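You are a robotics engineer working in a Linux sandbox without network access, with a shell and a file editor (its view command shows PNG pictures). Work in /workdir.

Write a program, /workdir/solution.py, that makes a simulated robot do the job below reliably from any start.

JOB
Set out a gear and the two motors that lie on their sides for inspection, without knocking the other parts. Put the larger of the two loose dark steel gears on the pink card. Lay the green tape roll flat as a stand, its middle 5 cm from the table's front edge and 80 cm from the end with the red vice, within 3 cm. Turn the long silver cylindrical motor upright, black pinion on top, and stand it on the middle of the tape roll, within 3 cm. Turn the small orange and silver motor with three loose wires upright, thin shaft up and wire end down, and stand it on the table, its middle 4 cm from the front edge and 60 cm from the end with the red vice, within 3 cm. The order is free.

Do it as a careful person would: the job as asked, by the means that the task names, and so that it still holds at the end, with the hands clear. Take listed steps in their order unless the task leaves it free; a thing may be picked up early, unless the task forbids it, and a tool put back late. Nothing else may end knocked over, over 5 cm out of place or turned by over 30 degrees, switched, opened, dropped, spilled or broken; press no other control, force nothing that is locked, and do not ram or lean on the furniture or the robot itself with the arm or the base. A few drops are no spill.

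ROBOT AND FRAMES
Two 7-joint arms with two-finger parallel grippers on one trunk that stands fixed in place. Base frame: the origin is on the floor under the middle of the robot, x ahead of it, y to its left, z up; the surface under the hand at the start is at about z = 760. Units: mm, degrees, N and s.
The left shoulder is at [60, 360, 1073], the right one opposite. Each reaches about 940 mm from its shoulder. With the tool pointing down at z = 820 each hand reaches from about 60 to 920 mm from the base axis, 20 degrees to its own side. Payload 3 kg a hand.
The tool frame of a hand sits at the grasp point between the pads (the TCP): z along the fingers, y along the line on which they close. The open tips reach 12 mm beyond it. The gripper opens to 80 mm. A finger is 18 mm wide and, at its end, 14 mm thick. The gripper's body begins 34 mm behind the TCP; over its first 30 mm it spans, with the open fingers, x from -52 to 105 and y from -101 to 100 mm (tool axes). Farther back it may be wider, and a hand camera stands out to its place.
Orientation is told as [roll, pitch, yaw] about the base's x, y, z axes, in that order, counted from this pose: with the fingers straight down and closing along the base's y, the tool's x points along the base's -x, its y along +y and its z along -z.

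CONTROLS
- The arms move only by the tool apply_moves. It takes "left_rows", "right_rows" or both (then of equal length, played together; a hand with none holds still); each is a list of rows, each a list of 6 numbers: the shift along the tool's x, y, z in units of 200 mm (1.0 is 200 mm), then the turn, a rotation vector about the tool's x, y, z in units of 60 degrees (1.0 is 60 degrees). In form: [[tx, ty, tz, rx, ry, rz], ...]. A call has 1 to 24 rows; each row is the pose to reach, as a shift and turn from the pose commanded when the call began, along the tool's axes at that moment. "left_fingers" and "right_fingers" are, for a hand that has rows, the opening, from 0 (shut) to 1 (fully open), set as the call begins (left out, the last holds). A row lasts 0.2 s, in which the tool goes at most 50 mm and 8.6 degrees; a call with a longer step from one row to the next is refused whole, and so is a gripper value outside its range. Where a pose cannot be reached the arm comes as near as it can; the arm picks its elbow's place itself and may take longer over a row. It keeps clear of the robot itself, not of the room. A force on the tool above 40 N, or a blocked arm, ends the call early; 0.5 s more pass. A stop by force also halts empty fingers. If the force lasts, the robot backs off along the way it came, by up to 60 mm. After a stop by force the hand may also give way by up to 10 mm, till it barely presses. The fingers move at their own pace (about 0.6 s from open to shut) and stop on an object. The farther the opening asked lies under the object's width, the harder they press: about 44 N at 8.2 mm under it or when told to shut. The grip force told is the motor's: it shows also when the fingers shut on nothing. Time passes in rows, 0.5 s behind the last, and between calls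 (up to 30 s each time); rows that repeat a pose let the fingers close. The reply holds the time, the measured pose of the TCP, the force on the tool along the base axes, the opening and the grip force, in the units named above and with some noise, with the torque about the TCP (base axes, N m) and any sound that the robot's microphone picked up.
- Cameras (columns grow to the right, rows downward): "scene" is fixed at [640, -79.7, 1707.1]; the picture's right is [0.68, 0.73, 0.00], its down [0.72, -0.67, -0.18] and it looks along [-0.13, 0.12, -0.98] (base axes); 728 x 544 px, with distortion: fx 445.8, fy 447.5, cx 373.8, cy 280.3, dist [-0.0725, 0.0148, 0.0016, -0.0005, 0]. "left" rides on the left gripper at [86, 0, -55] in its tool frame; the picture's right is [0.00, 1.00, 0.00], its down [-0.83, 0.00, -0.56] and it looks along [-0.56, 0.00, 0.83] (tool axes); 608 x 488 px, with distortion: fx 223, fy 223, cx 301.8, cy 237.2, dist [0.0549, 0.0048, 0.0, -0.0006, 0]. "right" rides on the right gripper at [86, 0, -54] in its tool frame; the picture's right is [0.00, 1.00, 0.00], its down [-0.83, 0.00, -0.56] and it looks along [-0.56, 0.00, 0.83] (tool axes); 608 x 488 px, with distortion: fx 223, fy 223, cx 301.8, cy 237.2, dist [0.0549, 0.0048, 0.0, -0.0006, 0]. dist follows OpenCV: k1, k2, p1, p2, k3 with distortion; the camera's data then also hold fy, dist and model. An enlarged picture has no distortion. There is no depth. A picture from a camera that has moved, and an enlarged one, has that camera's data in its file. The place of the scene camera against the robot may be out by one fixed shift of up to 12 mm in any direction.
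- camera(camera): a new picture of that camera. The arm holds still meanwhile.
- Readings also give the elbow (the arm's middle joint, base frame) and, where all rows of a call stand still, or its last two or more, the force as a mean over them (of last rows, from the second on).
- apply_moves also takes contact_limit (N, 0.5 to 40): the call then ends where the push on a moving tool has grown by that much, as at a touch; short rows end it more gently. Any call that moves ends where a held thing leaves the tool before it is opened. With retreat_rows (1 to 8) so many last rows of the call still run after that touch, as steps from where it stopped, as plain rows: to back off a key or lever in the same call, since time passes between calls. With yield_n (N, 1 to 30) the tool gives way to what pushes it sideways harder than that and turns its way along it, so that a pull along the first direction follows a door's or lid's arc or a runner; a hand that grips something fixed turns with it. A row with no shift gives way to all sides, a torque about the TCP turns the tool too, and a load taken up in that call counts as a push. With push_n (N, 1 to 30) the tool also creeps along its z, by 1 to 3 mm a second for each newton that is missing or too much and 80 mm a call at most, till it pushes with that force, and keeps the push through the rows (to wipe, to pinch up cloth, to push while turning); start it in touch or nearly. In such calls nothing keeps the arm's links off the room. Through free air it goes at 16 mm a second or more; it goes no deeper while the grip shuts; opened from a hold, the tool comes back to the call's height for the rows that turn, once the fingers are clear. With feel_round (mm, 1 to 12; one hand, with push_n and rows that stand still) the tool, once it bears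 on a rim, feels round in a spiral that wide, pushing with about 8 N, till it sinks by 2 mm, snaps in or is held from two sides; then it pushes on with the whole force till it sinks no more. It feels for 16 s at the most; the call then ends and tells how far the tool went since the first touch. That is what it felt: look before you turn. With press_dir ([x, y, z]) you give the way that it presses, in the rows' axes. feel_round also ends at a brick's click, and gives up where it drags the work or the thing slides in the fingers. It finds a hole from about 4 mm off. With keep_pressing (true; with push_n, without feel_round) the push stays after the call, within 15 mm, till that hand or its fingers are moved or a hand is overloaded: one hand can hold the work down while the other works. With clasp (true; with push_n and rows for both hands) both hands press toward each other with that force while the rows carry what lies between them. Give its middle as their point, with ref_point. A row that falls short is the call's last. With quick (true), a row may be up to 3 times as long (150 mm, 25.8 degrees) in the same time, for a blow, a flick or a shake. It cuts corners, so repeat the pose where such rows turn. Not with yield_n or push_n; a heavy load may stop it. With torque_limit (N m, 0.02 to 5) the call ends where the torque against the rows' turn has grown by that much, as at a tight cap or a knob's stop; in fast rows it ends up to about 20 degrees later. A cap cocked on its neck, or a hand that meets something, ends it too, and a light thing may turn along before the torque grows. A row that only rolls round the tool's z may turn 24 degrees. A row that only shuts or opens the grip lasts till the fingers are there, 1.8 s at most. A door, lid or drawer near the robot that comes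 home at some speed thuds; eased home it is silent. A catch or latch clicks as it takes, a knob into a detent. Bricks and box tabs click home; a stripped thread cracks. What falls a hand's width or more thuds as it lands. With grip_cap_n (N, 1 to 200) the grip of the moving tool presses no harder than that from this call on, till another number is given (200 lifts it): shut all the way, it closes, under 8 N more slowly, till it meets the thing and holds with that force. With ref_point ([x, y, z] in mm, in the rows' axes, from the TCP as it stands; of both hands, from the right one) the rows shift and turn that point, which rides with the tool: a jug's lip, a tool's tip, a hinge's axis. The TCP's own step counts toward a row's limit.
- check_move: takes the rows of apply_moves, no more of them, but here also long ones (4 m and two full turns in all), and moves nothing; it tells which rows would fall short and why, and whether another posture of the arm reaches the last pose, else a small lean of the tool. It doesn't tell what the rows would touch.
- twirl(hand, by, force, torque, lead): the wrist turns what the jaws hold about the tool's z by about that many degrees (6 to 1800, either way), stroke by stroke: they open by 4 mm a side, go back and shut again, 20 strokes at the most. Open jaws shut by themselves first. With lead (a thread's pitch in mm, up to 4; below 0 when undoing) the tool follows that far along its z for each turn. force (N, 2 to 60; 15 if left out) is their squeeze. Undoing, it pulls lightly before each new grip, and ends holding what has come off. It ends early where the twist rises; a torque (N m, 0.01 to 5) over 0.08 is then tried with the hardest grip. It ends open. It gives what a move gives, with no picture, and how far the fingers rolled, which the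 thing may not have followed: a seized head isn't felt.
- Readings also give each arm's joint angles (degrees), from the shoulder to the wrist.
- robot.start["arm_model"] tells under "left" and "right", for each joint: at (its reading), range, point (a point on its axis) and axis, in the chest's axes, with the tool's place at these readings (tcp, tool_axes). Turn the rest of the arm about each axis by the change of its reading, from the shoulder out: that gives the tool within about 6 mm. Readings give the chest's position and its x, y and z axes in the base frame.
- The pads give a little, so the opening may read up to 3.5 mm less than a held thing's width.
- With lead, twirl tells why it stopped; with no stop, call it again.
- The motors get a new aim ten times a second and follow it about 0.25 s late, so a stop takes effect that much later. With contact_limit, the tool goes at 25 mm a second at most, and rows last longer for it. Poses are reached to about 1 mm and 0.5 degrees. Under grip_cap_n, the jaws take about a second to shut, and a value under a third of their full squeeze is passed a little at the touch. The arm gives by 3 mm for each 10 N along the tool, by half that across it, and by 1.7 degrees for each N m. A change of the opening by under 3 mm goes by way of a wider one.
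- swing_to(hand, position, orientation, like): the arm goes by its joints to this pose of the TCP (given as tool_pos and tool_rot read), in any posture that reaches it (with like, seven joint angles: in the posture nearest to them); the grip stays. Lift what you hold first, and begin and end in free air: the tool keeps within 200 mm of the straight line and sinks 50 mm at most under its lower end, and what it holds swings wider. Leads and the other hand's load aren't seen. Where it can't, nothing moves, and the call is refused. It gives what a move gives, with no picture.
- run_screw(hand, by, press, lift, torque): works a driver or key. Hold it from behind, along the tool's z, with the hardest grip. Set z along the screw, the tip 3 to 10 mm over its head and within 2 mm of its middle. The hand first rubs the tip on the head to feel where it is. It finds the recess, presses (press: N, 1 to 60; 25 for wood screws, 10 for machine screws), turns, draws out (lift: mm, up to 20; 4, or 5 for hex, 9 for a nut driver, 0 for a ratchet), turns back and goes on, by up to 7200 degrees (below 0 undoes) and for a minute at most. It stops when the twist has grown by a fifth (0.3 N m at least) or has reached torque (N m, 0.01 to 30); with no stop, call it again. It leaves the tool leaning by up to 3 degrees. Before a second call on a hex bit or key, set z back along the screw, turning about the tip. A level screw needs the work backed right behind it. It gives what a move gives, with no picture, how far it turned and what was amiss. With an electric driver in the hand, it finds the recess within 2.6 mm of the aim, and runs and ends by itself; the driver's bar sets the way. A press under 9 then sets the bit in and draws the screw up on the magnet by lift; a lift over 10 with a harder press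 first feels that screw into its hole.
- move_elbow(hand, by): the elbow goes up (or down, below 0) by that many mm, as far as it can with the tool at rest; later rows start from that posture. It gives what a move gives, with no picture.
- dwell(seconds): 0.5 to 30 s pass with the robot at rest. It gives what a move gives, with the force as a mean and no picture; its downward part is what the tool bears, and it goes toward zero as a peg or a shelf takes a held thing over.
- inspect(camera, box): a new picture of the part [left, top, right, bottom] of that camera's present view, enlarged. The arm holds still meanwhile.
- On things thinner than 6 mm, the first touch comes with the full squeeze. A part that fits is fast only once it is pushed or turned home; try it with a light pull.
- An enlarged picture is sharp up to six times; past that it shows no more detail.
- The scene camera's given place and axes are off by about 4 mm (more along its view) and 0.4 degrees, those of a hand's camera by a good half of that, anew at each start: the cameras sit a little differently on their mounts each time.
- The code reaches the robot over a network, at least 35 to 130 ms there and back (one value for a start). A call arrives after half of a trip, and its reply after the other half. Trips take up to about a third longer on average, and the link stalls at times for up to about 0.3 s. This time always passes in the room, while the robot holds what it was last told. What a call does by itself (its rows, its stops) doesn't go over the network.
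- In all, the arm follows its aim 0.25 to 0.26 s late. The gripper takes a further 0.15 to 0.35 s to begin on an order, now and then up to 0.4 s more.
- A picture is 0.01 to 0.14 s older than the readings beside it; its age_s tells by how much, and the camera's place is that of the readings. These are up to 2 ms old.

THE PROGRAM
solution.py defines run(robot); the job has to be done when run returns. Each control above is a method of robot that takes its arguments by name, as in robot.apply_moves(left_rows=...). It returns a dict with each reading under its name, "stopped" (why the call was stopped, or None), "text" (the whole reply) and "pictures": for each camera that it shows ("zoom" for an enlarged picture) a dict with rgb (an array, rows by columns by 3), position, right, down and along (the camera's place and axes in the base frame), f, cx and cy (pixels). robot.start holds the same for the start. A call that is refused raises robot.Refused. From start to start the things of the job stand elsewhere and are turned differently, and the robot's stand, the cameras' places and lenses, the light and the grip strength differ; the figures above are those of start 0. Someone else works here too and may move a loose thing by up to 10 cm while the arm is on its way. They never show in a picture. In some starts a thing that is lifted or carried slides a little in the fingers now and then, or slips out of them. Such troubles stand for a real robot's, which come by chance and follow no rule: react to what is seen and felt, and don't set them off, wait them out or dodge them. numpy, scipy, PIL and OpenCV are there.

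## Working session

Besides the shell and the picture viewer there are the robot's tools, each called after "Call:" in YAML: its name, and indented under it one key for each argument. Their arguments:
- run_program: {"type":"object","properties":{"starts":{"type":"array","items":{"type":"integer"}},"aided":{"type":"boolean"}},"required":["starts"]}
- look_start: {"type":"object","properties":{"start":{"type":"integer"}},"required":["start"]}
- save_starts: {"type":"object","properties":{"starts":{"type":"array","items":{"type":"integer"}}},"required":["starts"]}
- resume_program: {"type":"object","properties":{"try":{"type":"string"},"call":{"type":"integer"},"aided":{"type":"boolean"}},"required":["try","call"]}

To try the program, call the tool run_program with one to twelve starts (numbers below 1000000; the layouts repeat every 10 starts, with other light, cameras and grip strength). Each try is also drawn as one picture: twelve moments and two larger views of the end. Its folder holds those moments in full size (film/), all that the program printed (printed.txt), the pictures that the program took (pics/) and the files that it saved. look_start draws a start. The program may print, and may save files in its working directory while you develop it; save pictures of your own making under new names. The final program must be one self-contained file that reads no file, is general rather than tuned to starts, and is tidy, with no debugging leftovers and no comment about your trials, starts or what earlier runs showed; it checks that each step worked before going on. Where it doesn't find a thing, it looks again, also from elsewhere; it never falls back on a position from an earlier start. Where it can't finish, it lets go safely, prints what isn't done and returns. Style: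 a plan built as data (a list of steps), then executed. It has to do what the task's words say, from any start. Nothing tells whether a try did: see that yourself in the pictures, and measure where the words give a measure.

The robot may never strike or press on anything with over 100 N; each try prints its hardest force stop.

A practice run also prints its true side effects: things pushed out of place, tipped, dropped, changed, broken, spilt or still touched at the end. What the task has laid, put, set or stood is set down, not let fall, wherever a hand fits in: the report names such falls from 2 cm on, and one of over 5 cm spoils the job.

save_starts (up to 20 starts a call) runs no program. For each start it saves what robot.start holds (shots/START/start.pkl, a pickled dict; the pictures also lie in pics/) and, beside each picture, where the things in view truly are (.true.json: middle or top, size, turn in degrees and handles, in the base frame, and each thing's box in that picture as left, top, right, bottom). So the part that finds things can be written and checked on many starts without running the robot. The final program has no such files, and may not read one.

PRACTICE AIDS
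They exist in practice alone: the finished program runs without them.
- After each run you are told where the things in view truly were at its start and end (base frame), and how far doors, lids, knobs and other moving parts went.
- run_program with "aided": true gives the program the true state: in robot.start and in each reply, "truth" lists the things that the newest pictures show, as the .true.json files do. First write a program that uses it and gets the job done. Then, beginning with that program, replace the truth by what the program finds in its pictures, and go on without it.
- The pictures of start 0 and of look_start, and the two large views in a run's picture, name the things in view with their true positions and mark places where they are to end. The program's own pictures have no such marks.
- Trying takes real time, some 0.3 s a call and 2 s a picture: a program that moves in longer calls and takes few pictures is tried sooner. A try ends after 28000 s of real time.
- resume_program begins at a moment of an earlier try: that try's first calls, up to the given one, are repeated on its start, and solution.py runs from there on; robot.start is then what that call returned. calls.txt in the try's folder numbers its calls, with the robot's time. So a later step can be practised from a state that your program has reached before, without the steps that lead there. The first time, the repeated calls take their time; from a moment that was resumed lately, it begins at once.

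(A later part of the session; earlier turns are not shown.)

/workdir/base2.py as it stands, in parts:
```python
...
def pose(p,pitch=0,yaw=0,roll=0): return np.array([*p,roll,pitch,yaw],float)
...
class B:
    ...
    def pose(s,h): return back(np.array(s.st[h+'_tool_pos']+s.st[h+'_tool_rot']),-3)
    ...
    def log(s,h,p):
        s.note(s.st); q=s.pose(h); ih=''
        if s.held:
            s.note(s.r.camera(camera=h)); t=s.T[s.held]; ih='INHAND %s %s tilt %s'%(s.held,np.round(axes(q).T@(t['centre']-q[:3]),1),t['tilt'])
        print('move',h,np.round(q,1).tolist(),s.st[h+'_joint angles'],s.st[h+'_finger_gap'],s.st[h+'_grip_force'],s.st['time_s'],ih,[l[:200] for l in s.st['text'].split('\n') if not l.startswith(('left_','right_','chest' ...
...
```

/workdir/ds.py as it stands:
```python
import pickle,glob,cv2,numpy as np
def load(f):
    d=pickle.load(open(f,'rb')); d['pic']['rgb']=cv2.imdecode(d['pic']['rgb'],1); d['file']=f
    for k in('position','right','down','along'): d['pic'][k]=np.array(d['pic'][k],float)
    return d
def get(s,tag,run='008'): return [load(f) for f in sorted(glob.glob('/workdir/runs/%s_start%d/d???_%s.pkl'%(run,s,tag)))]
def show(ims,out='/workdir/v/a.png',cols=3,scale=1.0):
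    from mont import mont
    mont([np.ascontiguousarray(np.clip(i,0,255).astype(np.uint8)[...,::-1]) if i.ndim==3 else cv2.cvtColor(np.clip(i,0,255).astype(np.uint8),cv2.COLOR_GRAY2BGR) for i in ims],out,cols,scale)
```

View /workdir/v/a.png

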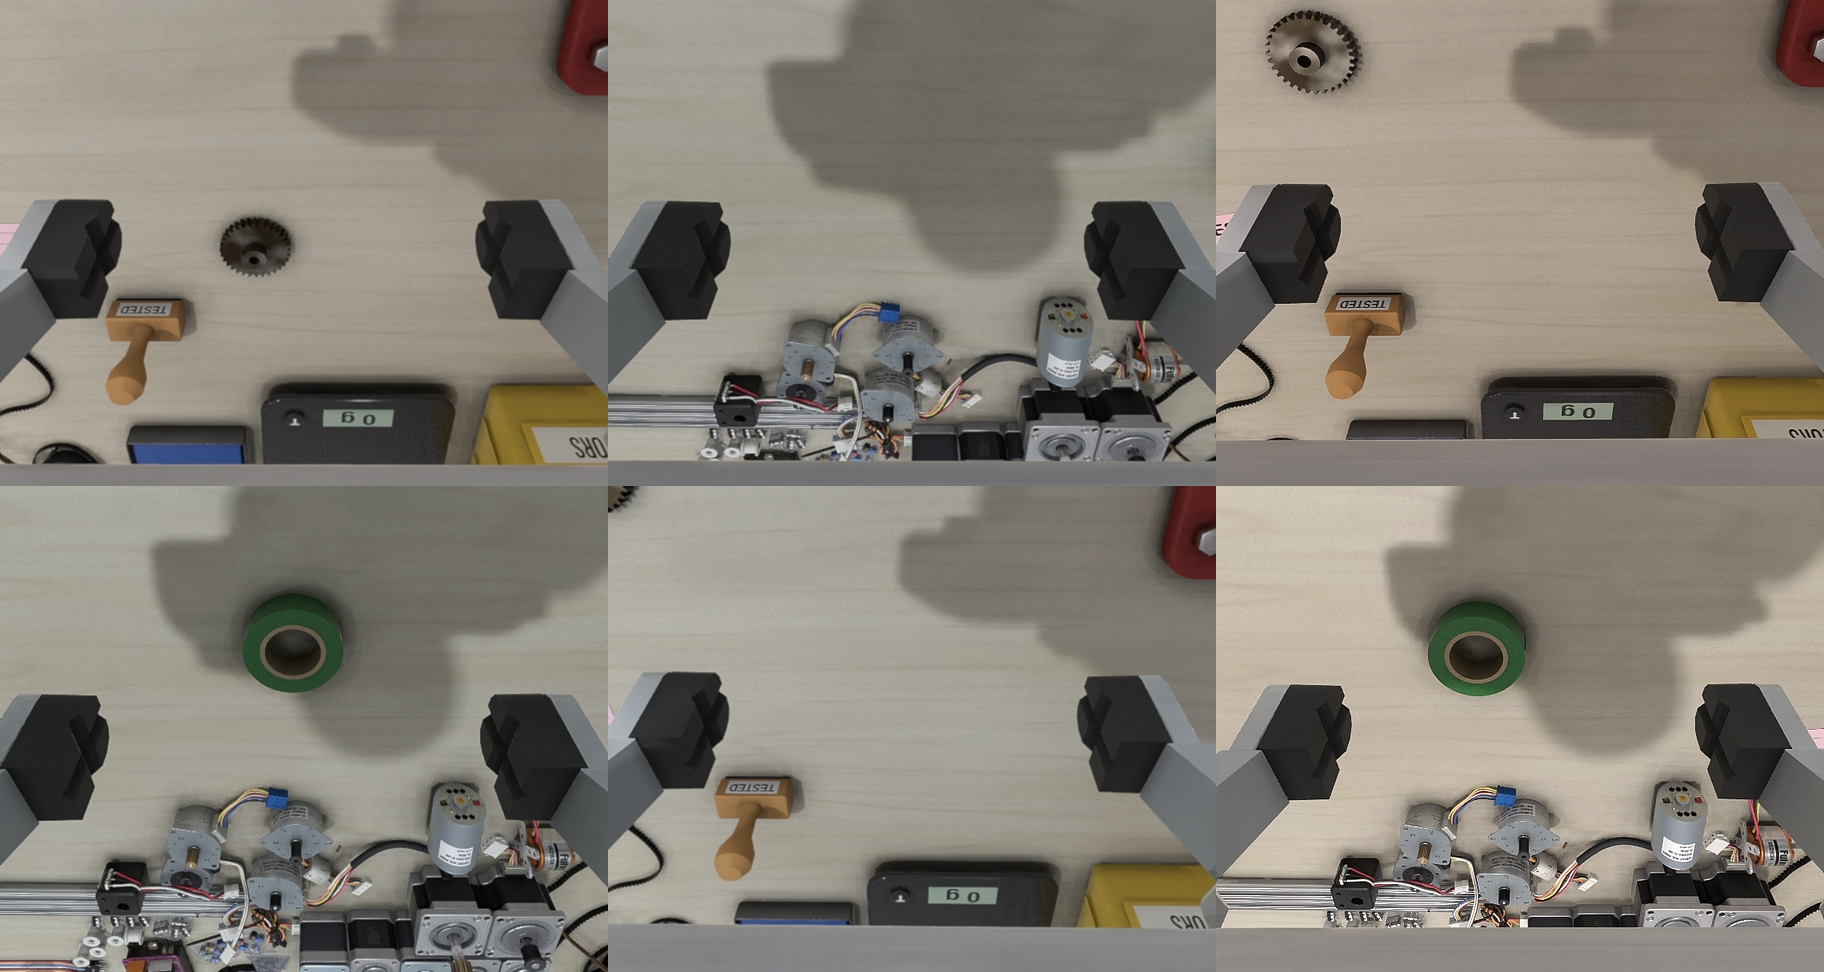

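```bash
cd /workdir; cat > vis.py <<'E'
from dataclasses import dataclass

import cv2
import numpy as np
from scipy.spatial.transform import Rotation

TABLE = 760.0
UP = np.array([0.0, 0.0, 1.0])
FLAT = np.diag([1.0, 1.0, 0.0])
RNG = np.random.default_rng(0)


@dataclass(frozen=True)
class Shape:
    """A solid of revolution. Places along its axis count from the middle of its body."""
    name: str
    drums: tuple      # (radius, from, to); the first one is the body
    rims: tuple       # (radius, place) of circles that show as edges
    paint: tuple      # (colour, radius, place, weight) of rings with a known colour
    rests: tuple      # (height of the middle, elevation of the axis) in which it may rest
    grain: float      # size of the finest detail to match


SHAPES = {
    'gear': Shape('large gear', drums=((24.5, -4, 4), (8, 4, 12)), rims=((24.5, -4), (24.5, 4), (8, 12), (3, 12)),
                  paint=(('dark', 22, 4, 1), ('dark', 12, 4, 1), ('plain', 33, -4, 1)), rests=((4, 90),), grain=1.2),
    'tape': Shape('tape roll', drums=((31, -9.5, 9.5),), rims=((31, -9.5), (31, 9.5), (18.5, 9.5), (16, 9.5)),
                  paint=(('green', 28, 9.5, 1), ('green', 22, 9.5, 1)), rests=((9.5, 90),), grain=0.5),
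    'long': Shape('long motor', drums=((18.5, -26, 28), (4.5, 32, 42)), rims=((18.5, -26), (18.5, 28), (4.5, 42), (5, -30)),
                  paint=(('steel', 18.5, -21, 1), ('steel', 18.5, -8, 1), ('steel', 18.5, 26, .5), ('steel', 13, 28, 1), ('dark', 2, 38, 1)),
                  rests=((18.5, 0), (30, 90), (45, 90)), grain=0.5),
    'small': Shape('small motor', drums=((14, -15, 9), (1.6, 14, 27)), rims=((14, -11.5), (14, 8), (13, -18), (10, 13)),
                   paint=(('orange', 14, -15, 1), ('orange', 13, 10, 1), ('orange', 6, 14, .5), ('plain', 14, -7, .5), ('plain', 14, 3, .5)),
                   rests=((14.5, 0), (21, 90)), grain=0.5),
}

# Colours as (log red/green, log blue/green, spread), relative to the table top.
HUES = {'green': (-0.50, -0.32, 0.22), 'steel': (-0.09, 0.12, 0.06), 'pink': (0.11, 0.11, 0.05),
        'orange': (0.46, -0.40, 0.20), 'plain': (0.0, 0.04, 0.20), 'red': (0.85, 0.0, 0.30)}


def unit(v):
    return v / np.maximum(np.linalg.norm(v, axis=-1, keepdims=True), 1e-9)


def direction(azimuth, elevation=0.0):
    a, e = np.radians(azimuth), np.radians(elevation)
    return np.array([np.cos(a) * np.cos(e), np.sin(a) * np.cos(e), np.sin(e)])


def blur(image, sigma):
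    return cv2.GaussianBlur(image, (0, 0), max(sigma, 0.7))


def disc(radius):
    size = 2 * int(round(radius)) + 1
    return cv2.getStructuringElement(cv2.MORPH_ELLIPSE, (size, size))


def sample(image, u, v, outside=0):
    return cv2.remap(image, np.float32(u), np.float32(v), cv2.INTER_LINEAR, borderValue=outside)


def edge_field(tone, sigma):
    """Edges as (cos, sin) of twice their normal's angle, scaled to about 1 on any clear edge."""
    smooth = blur(tone * np.float32([2, 2, 1]), sigma)
    gx, gy = (cv2.Sobel(smooth, -1, i, 1 - i, scale=max(sigma, 0.7) / 8) for i in (1, 0))
    xx, yy, xy = (gx * gx).sum(2), (gy * gy).sum(2), (gx * gy).sum(2)
    peak = cv2.dilate(xx + yy, disc(max(1, 1.5 * sigma))) + 0.03 ** 2
    return np.dstack([(xx - yy) / peak, 2 * xy / peak])


class View:
    """One picture with its camera, in colours that are relative to the table top."""

    def __init__(self, picture, tint=None, shift=0.0):
        self.picture = picture
        self.origin = np.array(picture['position'], float) + shift
        self.axes = np.array([picture[k] for k in ('right', 'down', 'along')], float)
        light = np.log(picture['rgb'].astype(np.float32) + 8)
        tone = np.dstack([light[..., 0] - light[..., 1], light[..., 2] - light[..., 1], light.mean(2)])
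        self.tint = np.median(tone[::4, ::4], (0, 1)) if tint is None else tint
        self.tone = tone - np.float32(self.tint)
        self.maps = {}

    def project(self, points):
        x, y, depth = np.moveaxis((points - self.origin) @ self.axes.T, -1, 0)
        depth = np.maximum(depth, 1.0)
        x, y, p = x / depth, y / depth, self.picture
        k1, k2 = p.get('dist', (0, 0))[:2]
        r2 = np.minimum(x * x + y * y, 4.0)
        gain = 1 + (k1 + k2 * r2) * r2
        return p['f'] * x * gain + p['cx'], p.get('fy', p['f']) * y * gain + p['cy']

    def scale(self, point):
        """Pixels to the millimetre at this point."""
        return self.picture['f'] / max((point - self.origin) @ self.axes[2], 50.0)

    def colour(self, name):
        if name not in self.maps:
            tone = blur(self.tone, 1.0)
            if name == 'dark':
                self.maps[name] = np.clip(-1.6 * tone[..., 2] - 0.5, 0, 1) * self.colour('plain')
            else:
                red, blue, spread = HUES[name]
                self.maps[name] = np.exp(-(((tone[..., 0] - red) ** 2 + (tone[..., 1] - blue) ** 2) / spread ** 2) ** 2)
        return self.maps[name]

    def edges(self, sigma):
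        sigma = round(max(sigma, 0.7), 1)
        if sigma not in self.maps:
            self.maps[sigma] = edge_field(self.tone, sigma)
        return self.maps[sigma]

    def outline_match(self, points, steps, sigma, weight=1.0):
        """For each row of points, how well the picture has edges through them that run along the steps."""
        u, v = self.project(points)
        u2, v2 = self.project(points + 0.1 * steps)
        du, dv = u2 - u, v2 - v
        length = np.hypot(du, dv) + 1e-9
        field = sample(self.edges(sigma), u, v)
        agree = (field[..., 0] * (dv * dv - du * du) - field[..., 1] * 2 * du * dv) / length
        return (agree * weight).sum(1) / ((length * weight).sum(1) + 1e-9)


@dataclass
class Pose:
    centre: np.ndarray
    axis: np.ndarray
    score: float = 0.0

    @property
    def azimuth(self):
        return np.degrees(np.arctan2(self.axis[1], self.axis[0]))

    @property
    def elevation(self):
        return np.degrees(np.arcsin(np.clip(self.axis[2], -1, 1)))


def ring(radius, place, count):
    turn = (np.arange(count) + 0.5) * 2 * np.pi / count
    return np.c_[radius * np.cos(turn), radius * np.sin(turn), np.full(count, place)]


def in_sight(shape, points, eye):
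    """Which points the shape's own body does not hide from the eye, all in the shape's frame."""
    radius, low, high = shape.drums[0]
    x, y, z = np.moveaxis(points, -1, 0)
    dx, dy, dz = np.moveaxis(eye[:, None] - points, -1, 0) + 1e-6
    a, b = dx * dx + dy * dy, x * dx + y * dy
    root = np.sqrt(np.maximum(b * b - a * (x * x + y * y - (radius - 0.1) ** 2), 0))
    t1, t2 = (low + 0.1 - z) / dz, (high - 0.1 - z) / dz
    enter = np.maximum(np.maximum((-b - root) / a, np.minimum(t1, t2)), 0)
    return enter >= np.minimum((root - b) / a, np.maximum(t1, t2))


def likeness(shape, view, centres, axes, sigma):
    """How well each pose of the shape explains the view, from 0 to 1."""
    sight = view.origin - centres
    side = unit(np.cross(axes, sight))
    frames = np.stack([np.cross(side, axes), side, axes], 1)
    eye = np.einsum('nij,nj->ni', frames, sight)
    points, steps = [], []
    for radius, place in shape.rims:
        count = int(8 + 0.7 * radius)
        circle = ring(radius, place, count)
        points.append(np.broadcast_to(circle, (len(eye), count, 3)))
        steps.append(np.cross(UP, circle) * 2 * np.pi / count)
    for radius, low, high in shape.drums:
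        count = int(2 + (high - low) / 7)
        cos = np.minimum(radius / eye[:, :1], 1)
        places = low + (np.arange(count) + 0.5) * (high - low) / count
        for sign in (1, -1):
            points.append(np.stack(np.broadcast_arrays(radius * cos, sign * radius * np.sqrt(1 - cos ** 2), places), -1))
            steps.append(np.tile(UP * (high - low) / count, (count, 1)))
    points = np.concatenate(points, 1)
    outline = view.outline_match(centres[:, None] + points @ frames, np.vstack(steps) @ frames, sigma,
                                 in_sight(shape, points, eye))
    found = expected = 1e-9
    for colour, radius, place, weight in shape.paint:
        circle = ring(radius, place, 10)
        seen = weight * in_sight(shape, circle, eye)
        found = found + (seen * sample(view.colour(colour), *view.project(centres[:, None] + circle @ frames))).sum(1)
        expected = expected + seen.sum(1)
    return 0.6 * outline + 0.4 * found / expected


def fit(shape, views, centres, axes, free=np.eye(3), tries=8):
    """Refines the best of the given poses within the free directions. Returns poses, the best first."""
    scales = [view.scale(centres.mean(0)) for view in views]

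    def rate(c, a, grain):
        return np.mean([likeness(shape, view, c, a, grain * scale) for view, scale in zip(views, scales)], 0)

    scores = np.concatenate([rate(centres[i:i + 1000], axes[i:i + 1000], 2.0) for i in range(0, len(centres), 1000)])
    picked = []
    while len(picked) < tries and scores.max() > -1:
        best = scores.argmax()
        picked.append(best)
        scores[(np.linalg.norm(centres - centres[best], axis=1) < 9) & (axes @ axes[best] > 0.85)] = -1
    centres, axes, rows = centres[picked], axes[picked], np.arange(len(picked))
    for spread in np.geomspace(2.0, 0.12, 14):
        jitter = RNG.normal(0, spread, (2, len(rows), 40, 3)) @ free
        jitter[:, :, 0] = 0
        c, a = centres[:, None] + jitter[0], unit(axes[:, None] + jitter[1] / 25)
        grain = max(shape.grain, 2.0 if spread > 1.2 else 1.0 if spread > 0.5 else 0)
        scores = rate(c.reshape(-1, 3), a.reshape(-1, 3), grain).reshape(len(rows), -1)
        centres, axes = c[rows, scores.argmax(1)], a[rows, scores.argmax(1)]
    return sorted(map(Pose, centres, axes, scores.max(1)), key=lambda pose: -pose.score)


def resting_poses(shape, spots):
    """Centres and axes of all the ways in which the shape may rest on these spots of the table."""
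    centres, axes = [], []
    for height, elevation in shape.rests:
        for azimuth in range(0, 360, 360 if elevation == 90 else 15):
            centres.append(np.c_[spots, np.full(len(spots), TABLE + height)])
            axes.append(np.tile(direction(azimuth, elevation), (len(spots), 1)))
    return np.vstack(centres), np.vstack(axes)


def grid(low, high, step, height=0.0):
    x, y = np.meshgrid(np.arange(low[0], high[0], step), np.arange(low[1], high[1], step), indexing='ij')
    return np.dstack([x, y, np.full(x.shape, TABLE + height)])


def locate(shape, views, low, high, count=150):
    """Poses of the shape between two corners on the table, tried where its colour is thickest."""
    cells = grid(low, high, 2.0, shape.rests[0][0] + 8)
    amount = np.mean([sample(view.colour(shape.paint[0][0]), *view.project(cells)) for view in views], 0)
    amount = (blur(amount, 7) - 0.7 * blur(amount, 20))[::2, ::2].ravel()
    spots = cells[::2, ::2, :2].reshape(-1, 2)[np.argsort(-amount)[:count]]
    return fit(shape, views, *resting_poses(shape, spots), free=np.eye(3) if len(views) > 1 else FLAT)
E
cat >> ds.py <<'E'
def truth(d,k):
    t=d['T'][k]; c=np.array(t['centre'],float); a=np.array([0,0,1.])
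    if k in('long','small'):
        a=np.array(t['axis'],float) if 'axis' in t else (np.array([np.cos(np.radians(t['yaw']-90)),np.sin(np.radians(t['yaw']-90)),0]) if t['tilt']>45 else a)
        a/=np.linalg.norm(a)
    if k=='small': c=c+17*a
    if k=='gear': c[2]-=4
    return c,a
def draw(view,shape,pose,col=(255,0,255),im=None):
    import vis
    im=view.picture['rgb'].copy() if im is None else im
    s=view.origin-pose.centre; side=vis.unit(np.cross(pose.axis,s)); F=np.array([np.cross(side,pose.axis),side,pose.axis]); eye=(F@s)[None]
    P=[vis.ring(r,p,int(12+2*r)) for r,p in shape.rims]
    for r,lo,hi in shape.drums:
        c=min(r/eye[0,0],1)
        P+= [np.array([[r*c,sg*r*np.sqrt(1-c*c),z] for z in np.arange(lo,hi,2.5)]) for sg in(1,-1)]
    P=np.vstack(P); P=P[vis.in_sight(shape,P,eye)[0]]
    for u,v in zip(*view.project(pose.centre+P@F)): cv2.circle(im,(int(round(u)),int(round(v))),1,col,-1)
    return im
def crop(view,im,c,mm,size=360):
    u,v=view.project(c); s=size/(2*mm*view.scale(c))
    return cv2.warpAffine(im,np.array([[s,0,size/2-s*u],[0,s,size/2-s*v]]),(size,size),flags=cv2.INTER_CUBIC)
np.set_printoptions(precision=1,suppress=True,linewidth=200)
E
cat > t1.py <<'E'
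from ds import *
from vis import *
import sys,time
k=sys.argv[1]; ims=[]
for s in range(20,30):
    D=get(s,'look_%s_zoom?'%k)+get(s,'check_%s_zoom?'%k)
    for i in range(0,len(D)-2,3):
        V=[View(d['pic']) for d in D[i:i+3]]; c,a=truth(D[i+2],k); t=time.time()
        if D[i]['tag'].startswith('check_gear'): V=[View(d['pic'],tint) for d in D[i:i+3]]
        else: tint=V[0].tint
        R=locate(SHAPES[k],V,c-50,c+62); p=R[0]; alt=[q.score for q in R if q.axis@p.axis<0.7 or np.linalg.norm(q.centre-p.centre)>6]
        print(s,D[i]['tag'][:5],D[i]['cam'][0],'err',p.centre-c,'ang %.1f'%np.degrees(np.arccos(min(1,p.axis@a))),'score %.2f alt %.2f'%(p.score,max(alt+[0])),'t %.1f'%(time.time()-t))
        if s in(22,25): ims+=[crop(v,draw(v,SHAPES[k],p),c,42 if k!='small' else 33) for v in V[:2]]
show(ims[:12],cols=4,scale=1.2)
E
python3 t1.py long
```

```text
20 look_ r err [-1.2 -0.7 -1.3] ang 0.8 score 0.49 alt 0.41 t 0.6
21 look_ r err [-3.1 -2.   3. ] ang 0.5 score 0.50 alt 0.44 t 0.6
22 look_ r err [-2.   0.6 -3.5] ang 6.6 score 0.45 alt 0.36 t 0.6
22 look_ r err [ 1.  -0.2 -3. ] ang 0.4 score 0.50 alt 0.37 t 0.6
22 look_ r err [ 2.4  0.4 -4.6] ang 1.7 score 0.53 alt 0.37 t 0.6
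22 check r err [ 1.1  0.3 -2.5] ang 0.8 score 0.54 alt 0.33 t 0.6
23 look_ r err [ 1.4 -0.  -5.2] ang 0.5 score 0.49 alt 0.36 t 0.7
24 look_ r err [ 2.3 -0.5 -3.7] ang 0.8 score 0.53 alt 0.41 t 0.6
24 look_ r err [ 4.4 -1.5 -5.3] ang 0.9 score 0.49 alt 0.42 t 0.6
24 look_ r err [ 4.1 -1.6 -5. ] ang 1.7 score 0.55 alt 0.37 t 0.6
24 check r err [ 1.6 -1.1 -2.3] ang 3.7 score 0.54 alt 0.33 t 0.6
25 look_ r err [-1.1  0.9 -1.9] ang 0.7 score 0.54 alt 0.40 t 0.6
25 look_ r err [ 0.4  0.8 -2.1] ang 0.3 score 0.51 alt 0.39 t 0.6
25 check r err [-0.9  1.2 -0.4] ang 1.2 score 0.55 alt 0.36 t 0.6
26 look_ r err [ 2.2  0.8 -0.1] ang 0.5 score 0.53 alt 0.39 t 0.6
26 look_ r err [ 3.9  0.5 -1.7] ang 1.6 score 0.51 alt 0.44 t 0.6
26 check r err [1.  0.6 2. ] ang 3.0 score 0.55 alt 0.31 t 0.6
27 look_ r err [ 3.2  0.8 -2.1] ang 5.8 score 0.46 alt 0.34 t 0.6
28 look_ r err [ 1.2 -1.7 -6. ] ang 15.3 score 0.37 alt 0.33 t 0.6
28 look_ r err [ 2.5  0.1 -5. ] ang 2.9 score 0.44 alt 0.39 t 0.6
28 look_ r err [ 2.8  0.4 -6. ] ang 3.0 score 0.48 alt 0.39 t 0.6
28 check r err [ 2.9  2.  -7. ] ang 2.5 score 0.55 alt 0.32 t 0.6
29 look_ r err [ 1.5  0.3 -1.9] ang 0.6 score 0.53 alt 0.38 t 0.6
29 look_ r err [ 3.7 -0.2 -3.1] ang 1.4 score 0.47 alt 0.40 t 0.6
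29 check r err [ 1.5 -0.5  0.1] ang 2.4 score 0.56 alt 0.32 t 0.6
```

View /workdir/v/a.png

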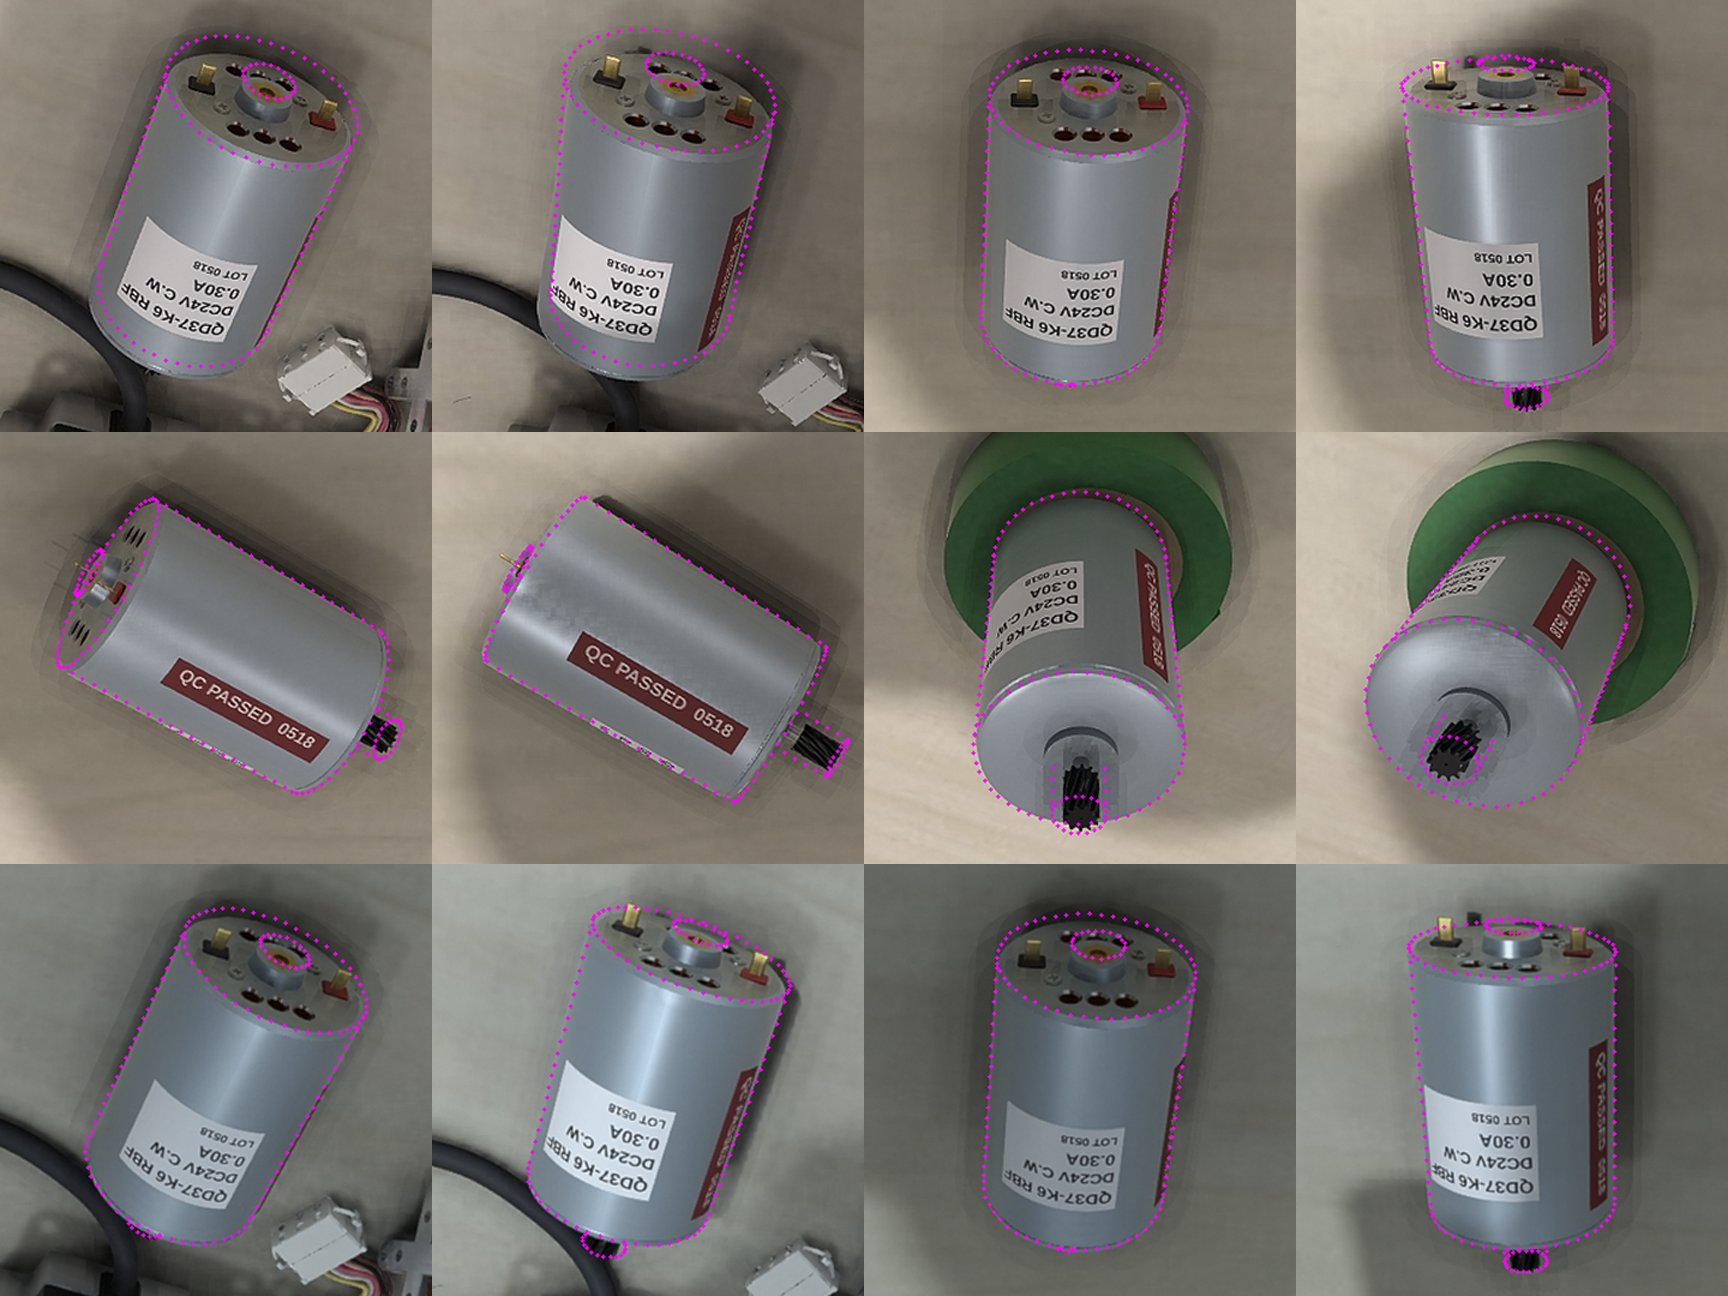

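```bash
cd /workdir; python3 t1.py tape; cp v/a.png v/t0.png; python3 t1.py gear; cp v/a.png v/t1.png; python3 t1.py small; cp v/a.png v/t2.png; python3 -c "
import cv2,numpy as np
cv2.imwrite('v/a.png',np.vstack([cv2.imread('v/t0.png')[:432],cv2.imread('v/t1.png')[:432],cv2.imread('v/t2.png')[:864]]))"
```

```text
20 look_ r err [-1.6 -1.4  0.9] ang 0.1 score 0.68 alt 0.53 t 0.5
21 look_ r err [-3.  -2.1  4.5] ang 0.4 score 0.68 alt 0.56 t 0.4
22 look_ r err [ 1.   0.2 -1.5] ang 0.2 score 0.66 alt 0.56 t 0.5
22 look_ r err [ 0.9  0.5 -2.1] ang 0.3 score 0.66 alt 0.00 t 0.4
23 look_ r err [ 0.  -0.6 -1.3] ang 0.4 score 0.69 alt 0.54 t 0.4
24 look_ r err [ 2.4 -1.3 -2.1] ang 0.9 score 0.68 alt 0.56 t 0.4
25 look_ r err [-0.9  0.4  0. ] ang 0.3 score 0.70 alt 0.48 t 0.4
26 look_ r err [2.3 1.1 2.4] ang 0.1 score 0.67 alt 0.56 t 0.4
27 look_ r err [ 0.5 -0.3  3.1] ang 0.2 score 0.68 alt 0.56 t 0.4
28 look_ r err [ 4.   1.  -6.1] ang 0.8 score 0.70 alt 0.56 t 0.4
29 look_ r err [ 1.7 -0.1 -0.5] ang 0.4 score 0.68 alt 0.60 t 0.4
20 look_ l err [-1.4 -1.7  2.7] ang 1.7 score 0.49 alt 0.42 t 0.4
20 check l err [-1.4 -1.7  1.3] ang 2.1 score 0.47 alt 0.31 t 0.4
21 look_ l err [-4.8 -2.4 -1.3] ang 0.1 score 0.48 alt 0.44 t 0.4
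21 look_ l err [-4.9 -0.7  0. ] ang 3.4 score 0.47 alt 0.33 t 0.4
21 check l err [-6.  -1.1  0.8] ang 3.5 score 0.49 alt 0.32 t 0.4
22 look_ l err [-3.6 -0.4  2.5] ang 3.0 score 0.46 alt 0.46 t 0.4
22 look_ l err [ 0.4 -3.4 -2.9] ang 6.0 score 0.47 alt 0.45 t 0.4
22 look_ l err [-0.6 -3.1 -0.7] ang 5.4 score 0.46 alt 0.31 t 0.4
22 check l err [-1.3 -2.  -0.2] ang 3.6 score 0.49 alt 0.35 t 0.4
23 look_ l err [-3.7  0.6  3.7] ang 7.1 score 0.44 alt 0.31 t 0.4
23 check l err [-1.4 -2.5 -3.4] ang 5.5 score 0.49 alt 0.31 t 0.4
24 look_ l err [-3.5 -2.4  0.4] ang 14.0 score 0.48 alt 0.45 t 0.4
24 check l err [-6.2 -2.2  6. ] ang 5.3 score 0.47 alt 0.35 t 0.4
25 look_ l err [-3.8  0.5  2.8] ang 6.1 score 0.45 alt 0.36 t 0.4
25 check l err [-2.8 -0.6  1.4] ang 3.5 score 0.49 alt 0.35 t 0.5
26 look_ l err [-2.4  3.1  2.8] ang 16.4 score 0.44 alt 0.33 t 0.4
26 check l err [0.6 3.9 0.8] ang 10.1 score 0.45 alt 0.34 t 0.4
27 look_ l err [ 0.4  3.  -1.2] ang 15.5 score 0.45 alt 0.41 t 0.4
27 look_ l err [-0.   3.4  0.7] ang 14.2 score 0.44 alt 0.37 t 0.4
27 check l err [-1.4  3.2  4. ] ang 2.4 score 0.48 alt 0.41 t 0.4
28 look_ l err [-1.4 -1.1  0.2] ang 3.6 score 0.49 alt 0.34 t 0.4
28 look_ l err [-0.7 -1.1 -0.5] ang 5.1 score 0.50 alt 0.32 t 0.4
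28 check l err [-0.4 -1.4 -1. ] ang 0.3 score 0.46 alt 0.30 t 0.4
29 look_ l err [ 3.5 -0.5 -2.3] ang 2.2 score 0.44 alt 0.36 t 0.4
29 check l err [ 4.7  0.2 -4.1] ang 5.2 score 0.45 alt 0.42 t 0.5
20 look_ r err [-2.4 -1.   1.8] ang 3.7 score 0.43 alt 0.38 t 0.7
20 look_ l err [ 0.  -2.   0.6] ang 2.6 score 0.48 alt 0.44 t 0.6
21 look_ r err [-3.3 -0.1  2.6] ang 7.8 score 0.38 alt 0.35 t 0.7
21 look_ l err [-2.8 -0.  -1.6] ang 2.1 score 0.48 alt 0.43 t 0.6
22 look_ r err [ 1.6  1.2 -2.1] ang 3.9 score 0.42 alt 0.37 t 0.7
22 look_ l err [-0.8 -0.8 -1. ] ang 3.1 score 0.46 alt 0.43 t 0.6
22 check l err [-0.9 -1.6 -1.1] ang 1.3 score 0.48 alt 0.39 t 0.7
23 look_ r err [-1.4 -1.4  0.2] ang 2.1 score 0.39 alt 0.34 t 0.7
23 look_ l err [-0.9 -1.1 -3.7] ang 1.0 score 0.47 alt 0.44 t 0.6
24 look_ r err [ 2.6 -1.  -2. ] ang 0.8 score 0.40 alt 0.38 t 0.6
24 look_ l err [-3.   0.   3.5] ang 4.0 score 0.48 alt 0.44 t 0.6
24 check l err [-4.1 -1.1  4.4] ang 0.8 score 0.49 alt 0.36 t 0.6
25 look_ r err [-1.1  0.2 -0.2] ang 1.4 score 0.43 alt 0.38 t 0.7
25 look_ l err [-1.6 -0.1  0.4] ang 2.4 score 0.48 alt 0.45 t 0.6
25 check l err [-0.8 -0.4 -0.2] ang 1.1 score 0.46 alt 0.42 t 0.7
26 look_ r err [3.5 1.6 0.5] ang 1.5 score 0.39 alt 0.34 t 0.7
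26 look_ l err [-1.4  2.2  4.1] ang 2.3 score 0.48 alt 0.44 t 0.6
26 check l err [-0.8  1.1  3.4] ang 1.6 score 0.47 alt 0.37 t 0.7
27 look_ r err [0.6 0.4 2.6] ang 5.0 score 0.42 alt 0.34 t 0.7
27 look_ l err [ 2.   1.8 -0.6] ang 4.1 score 0.46 alt 0.45 t 0.7
27 look_ l err [1.6 0.1 2.7] ang 8.9 score 0.41 alt 0.40 t 0.7
28 look_ r err [ 4.9  2.5 -6. ] ang 5.9 score 0.37 alt 0.36 t 0.6
28 look_ l err [ 1.2 -0.5 -2.7] ang 1.2 score 0.47 alt 0.44 t 0.7
28 check l err [ 0.8 -0.7 -1.4] ang 1.3 score 0.48 alt 0.38 t 0.7
29 look_ r err [1.5 0.3 1.2] ang 3.6 score 0.39 alt 0.35 t 0.6
29 look_ l err [ 4.6 -2.2 -6.4] ang 1.6 score 0.47 alt 0.44 t 0.7
29 check l err [ 5.8 -1.5 -5.2] ang 2.3 score 0.43 alt 0.38 t 0.7
```

View /workdir/v/a.png

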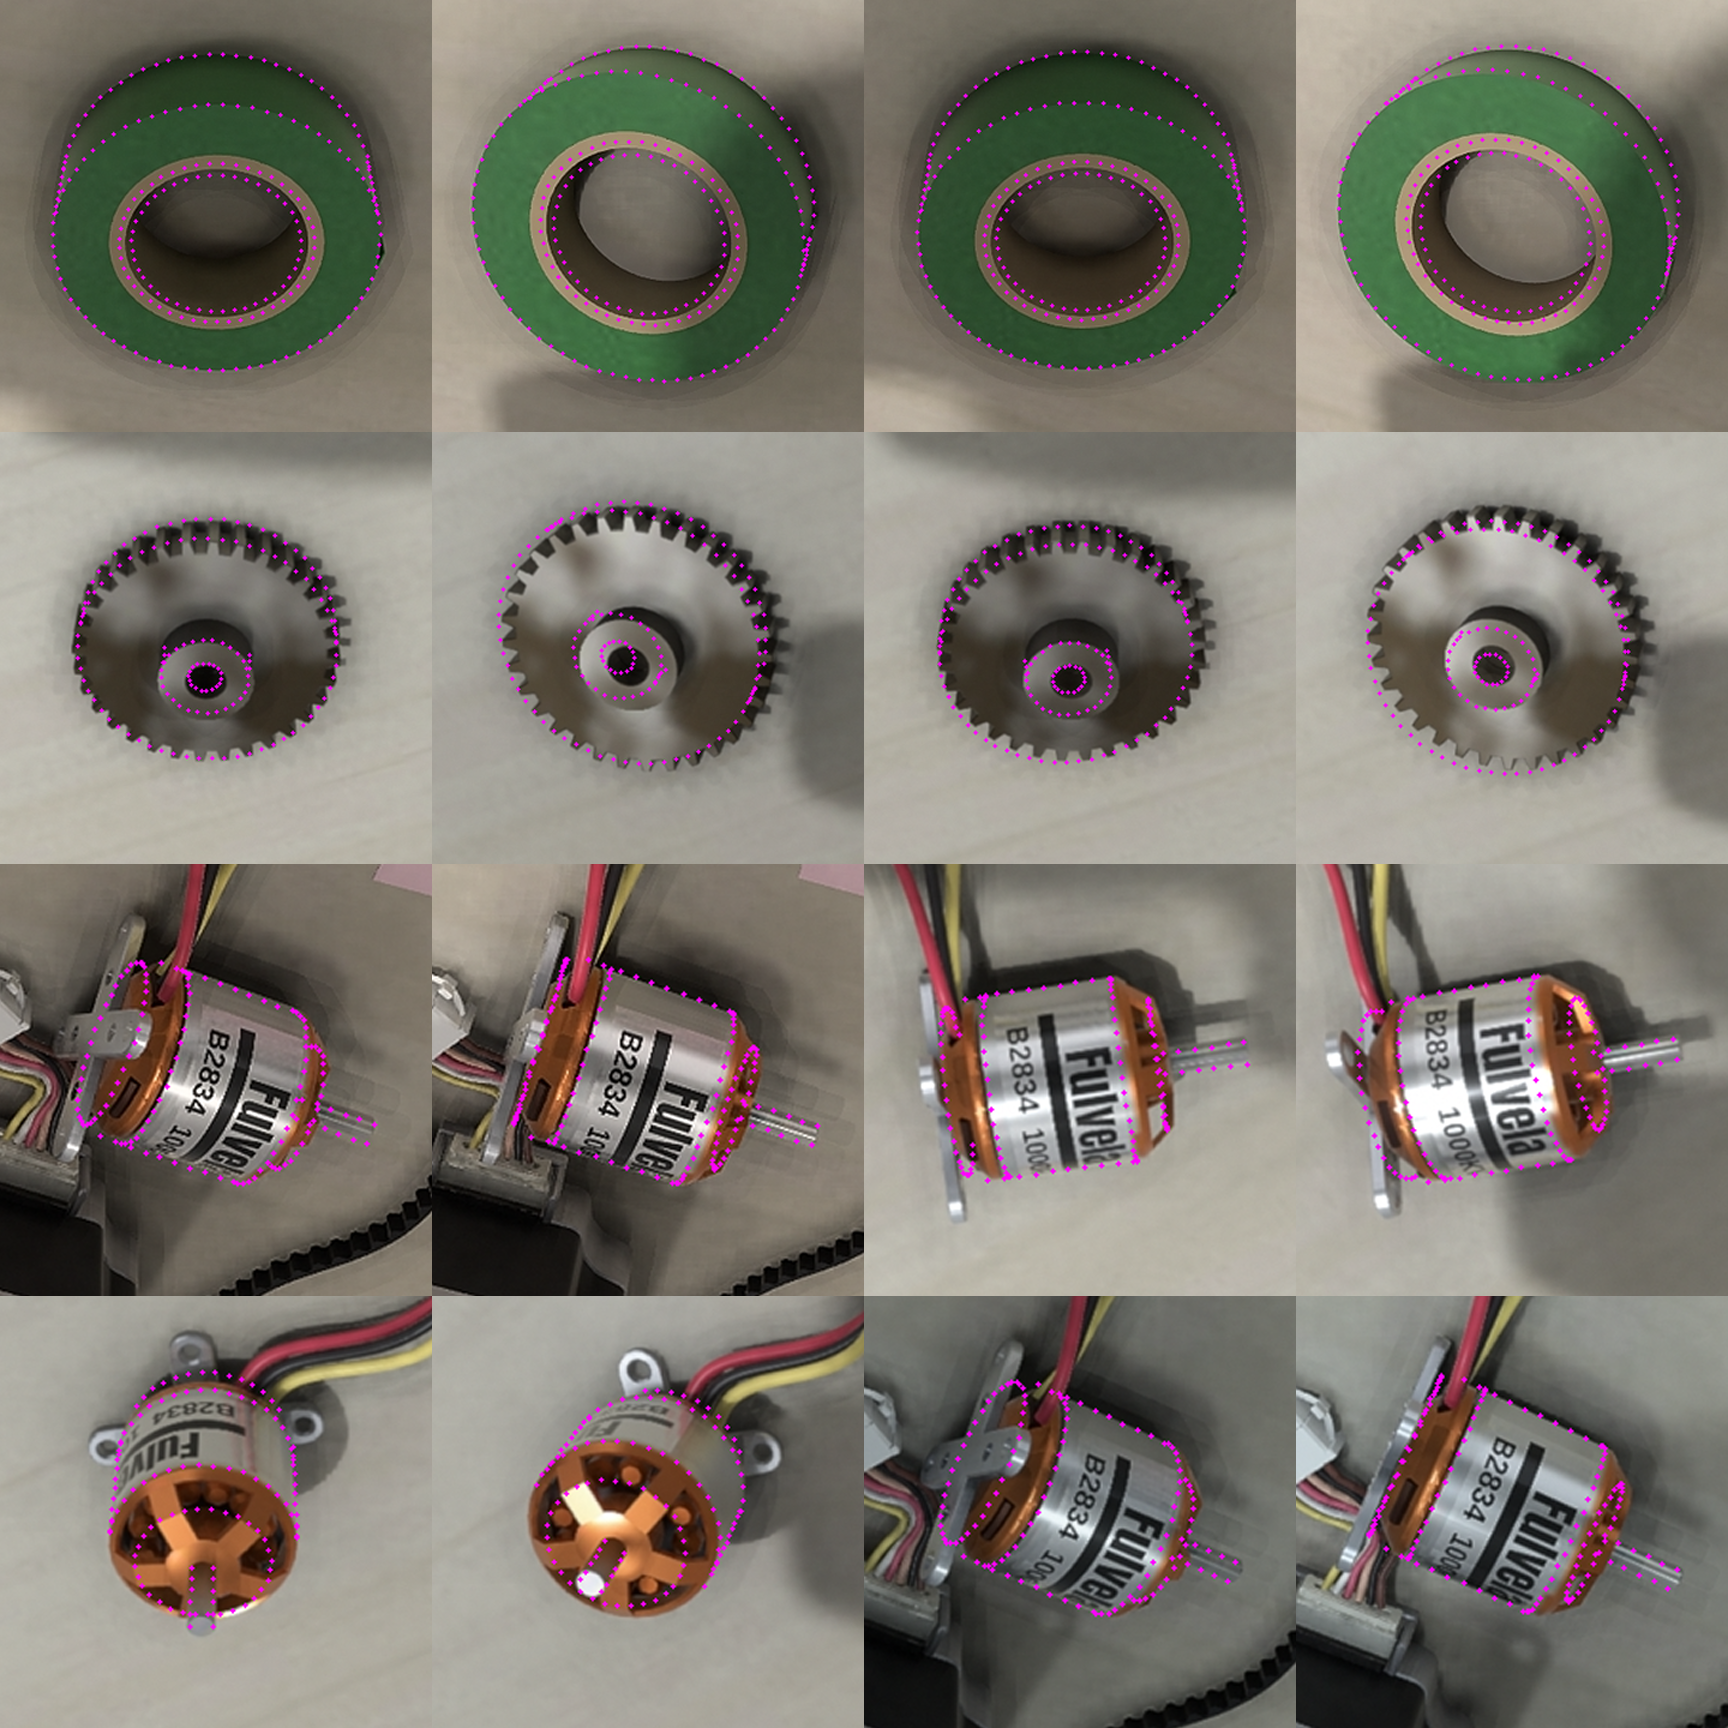

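```bash
cd /workdir; sed -i "s/(18.5, 9.5), (16, 9.5)/(20, 9.5), (17.5, 9.5)/" vis.py; cat > t2.py <<'E'
from ds import *
from vis import *
from base2 import axes
ims=[]
for s in range(20,30):
    D=get(s,'look_tape_zoom?')[:3]; V=[View(d['pic']) for d in D]; c,a=truth(D[2],'tape'); c[2]=769.5
    p=locate(SHAPES['tape'],V,c-50,c+62)[0]; R=axes(D[1]['hands']['right'][0]); dl=R.T@(c-p.centre)
    d=get(s,'pre_tape')[0]; q=fit(SHAPES['tape'],[View(d['pic'],V[0].tint)],p.centre[None],a[None])[0]; d2=axes(d['hands']['right'][0]).T@(c-q.centre)
    print(s,dl,d2,round(p.score,2),round(q.score,2))
    d=get(s,'fingers_right')[0]; q,gap=d['hands']['right']; R=axes(q); v=View(d['pic'],shift=R@d2)
    row=[]
    for sg in(1,-1):
        y,z=np.meshgrid(np.arange(25,65,.05),np.arange(15,-25,-.05)); P=np.dstack([9+0*y,sg*y,z])@R.T+q[:3]
        row.append(sample(d['pic']['rgb'],*v.project(P)).astype(float))
    ims.append(np.hstack(row))
M=(np.mean(ims,0)*1.4).clip(0,255).astype(np.uint8)
for i in range(0,1600,100): M[:,i]=(255,0,0); cv2.putText(M,str(25+i%800//20),(i+2,12),0,.45,(255,0,0))
for i in range(0,800,100): M[i]=(255,0,0); cv2.putText(M,str(15-i//20),(2,i+25),0,.45,(255,0,0))
show([M],cols=1)
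E
python3 t2.py
```

```text
20 [-2.1  0.4  0.4] [-1.4  1.   0.5] 0.83 0.85
21 [-3.9  1.5  4. ] [-3.1  1.6  3.7] 0.83 0.86
22 [ 1.2  0.2 -2.1] [ 1.4 -0.1 -2.2] 0.79 0.88
23 [ 0.   0.6 -1.6] [ 0.3  0.9 -1.7] 0.83 0.86
24 [ 2.3  1.6 -2.2] [ 2.9  0.9 -2.5] 0.81 0.87
25 [-0.7 -0.6 -0.4] [-0.8 -1.2 -0.2] 0.86 0.87
26 [2.4 0.6 1.8] [1.  0.2 1.4] 0.77 0.86
27 [-0.1  0.4  3.1] [0.1 0.5 3.6] 0.81 0.87
28 [ 4.7 -0.4 -6.2] [ 5.1 -0.2 -6.2] 0.84 0.86
29 [ 1.5  0.9 -0.4] [ 1.2  2.1 -0. ] 0.81 0.86
```

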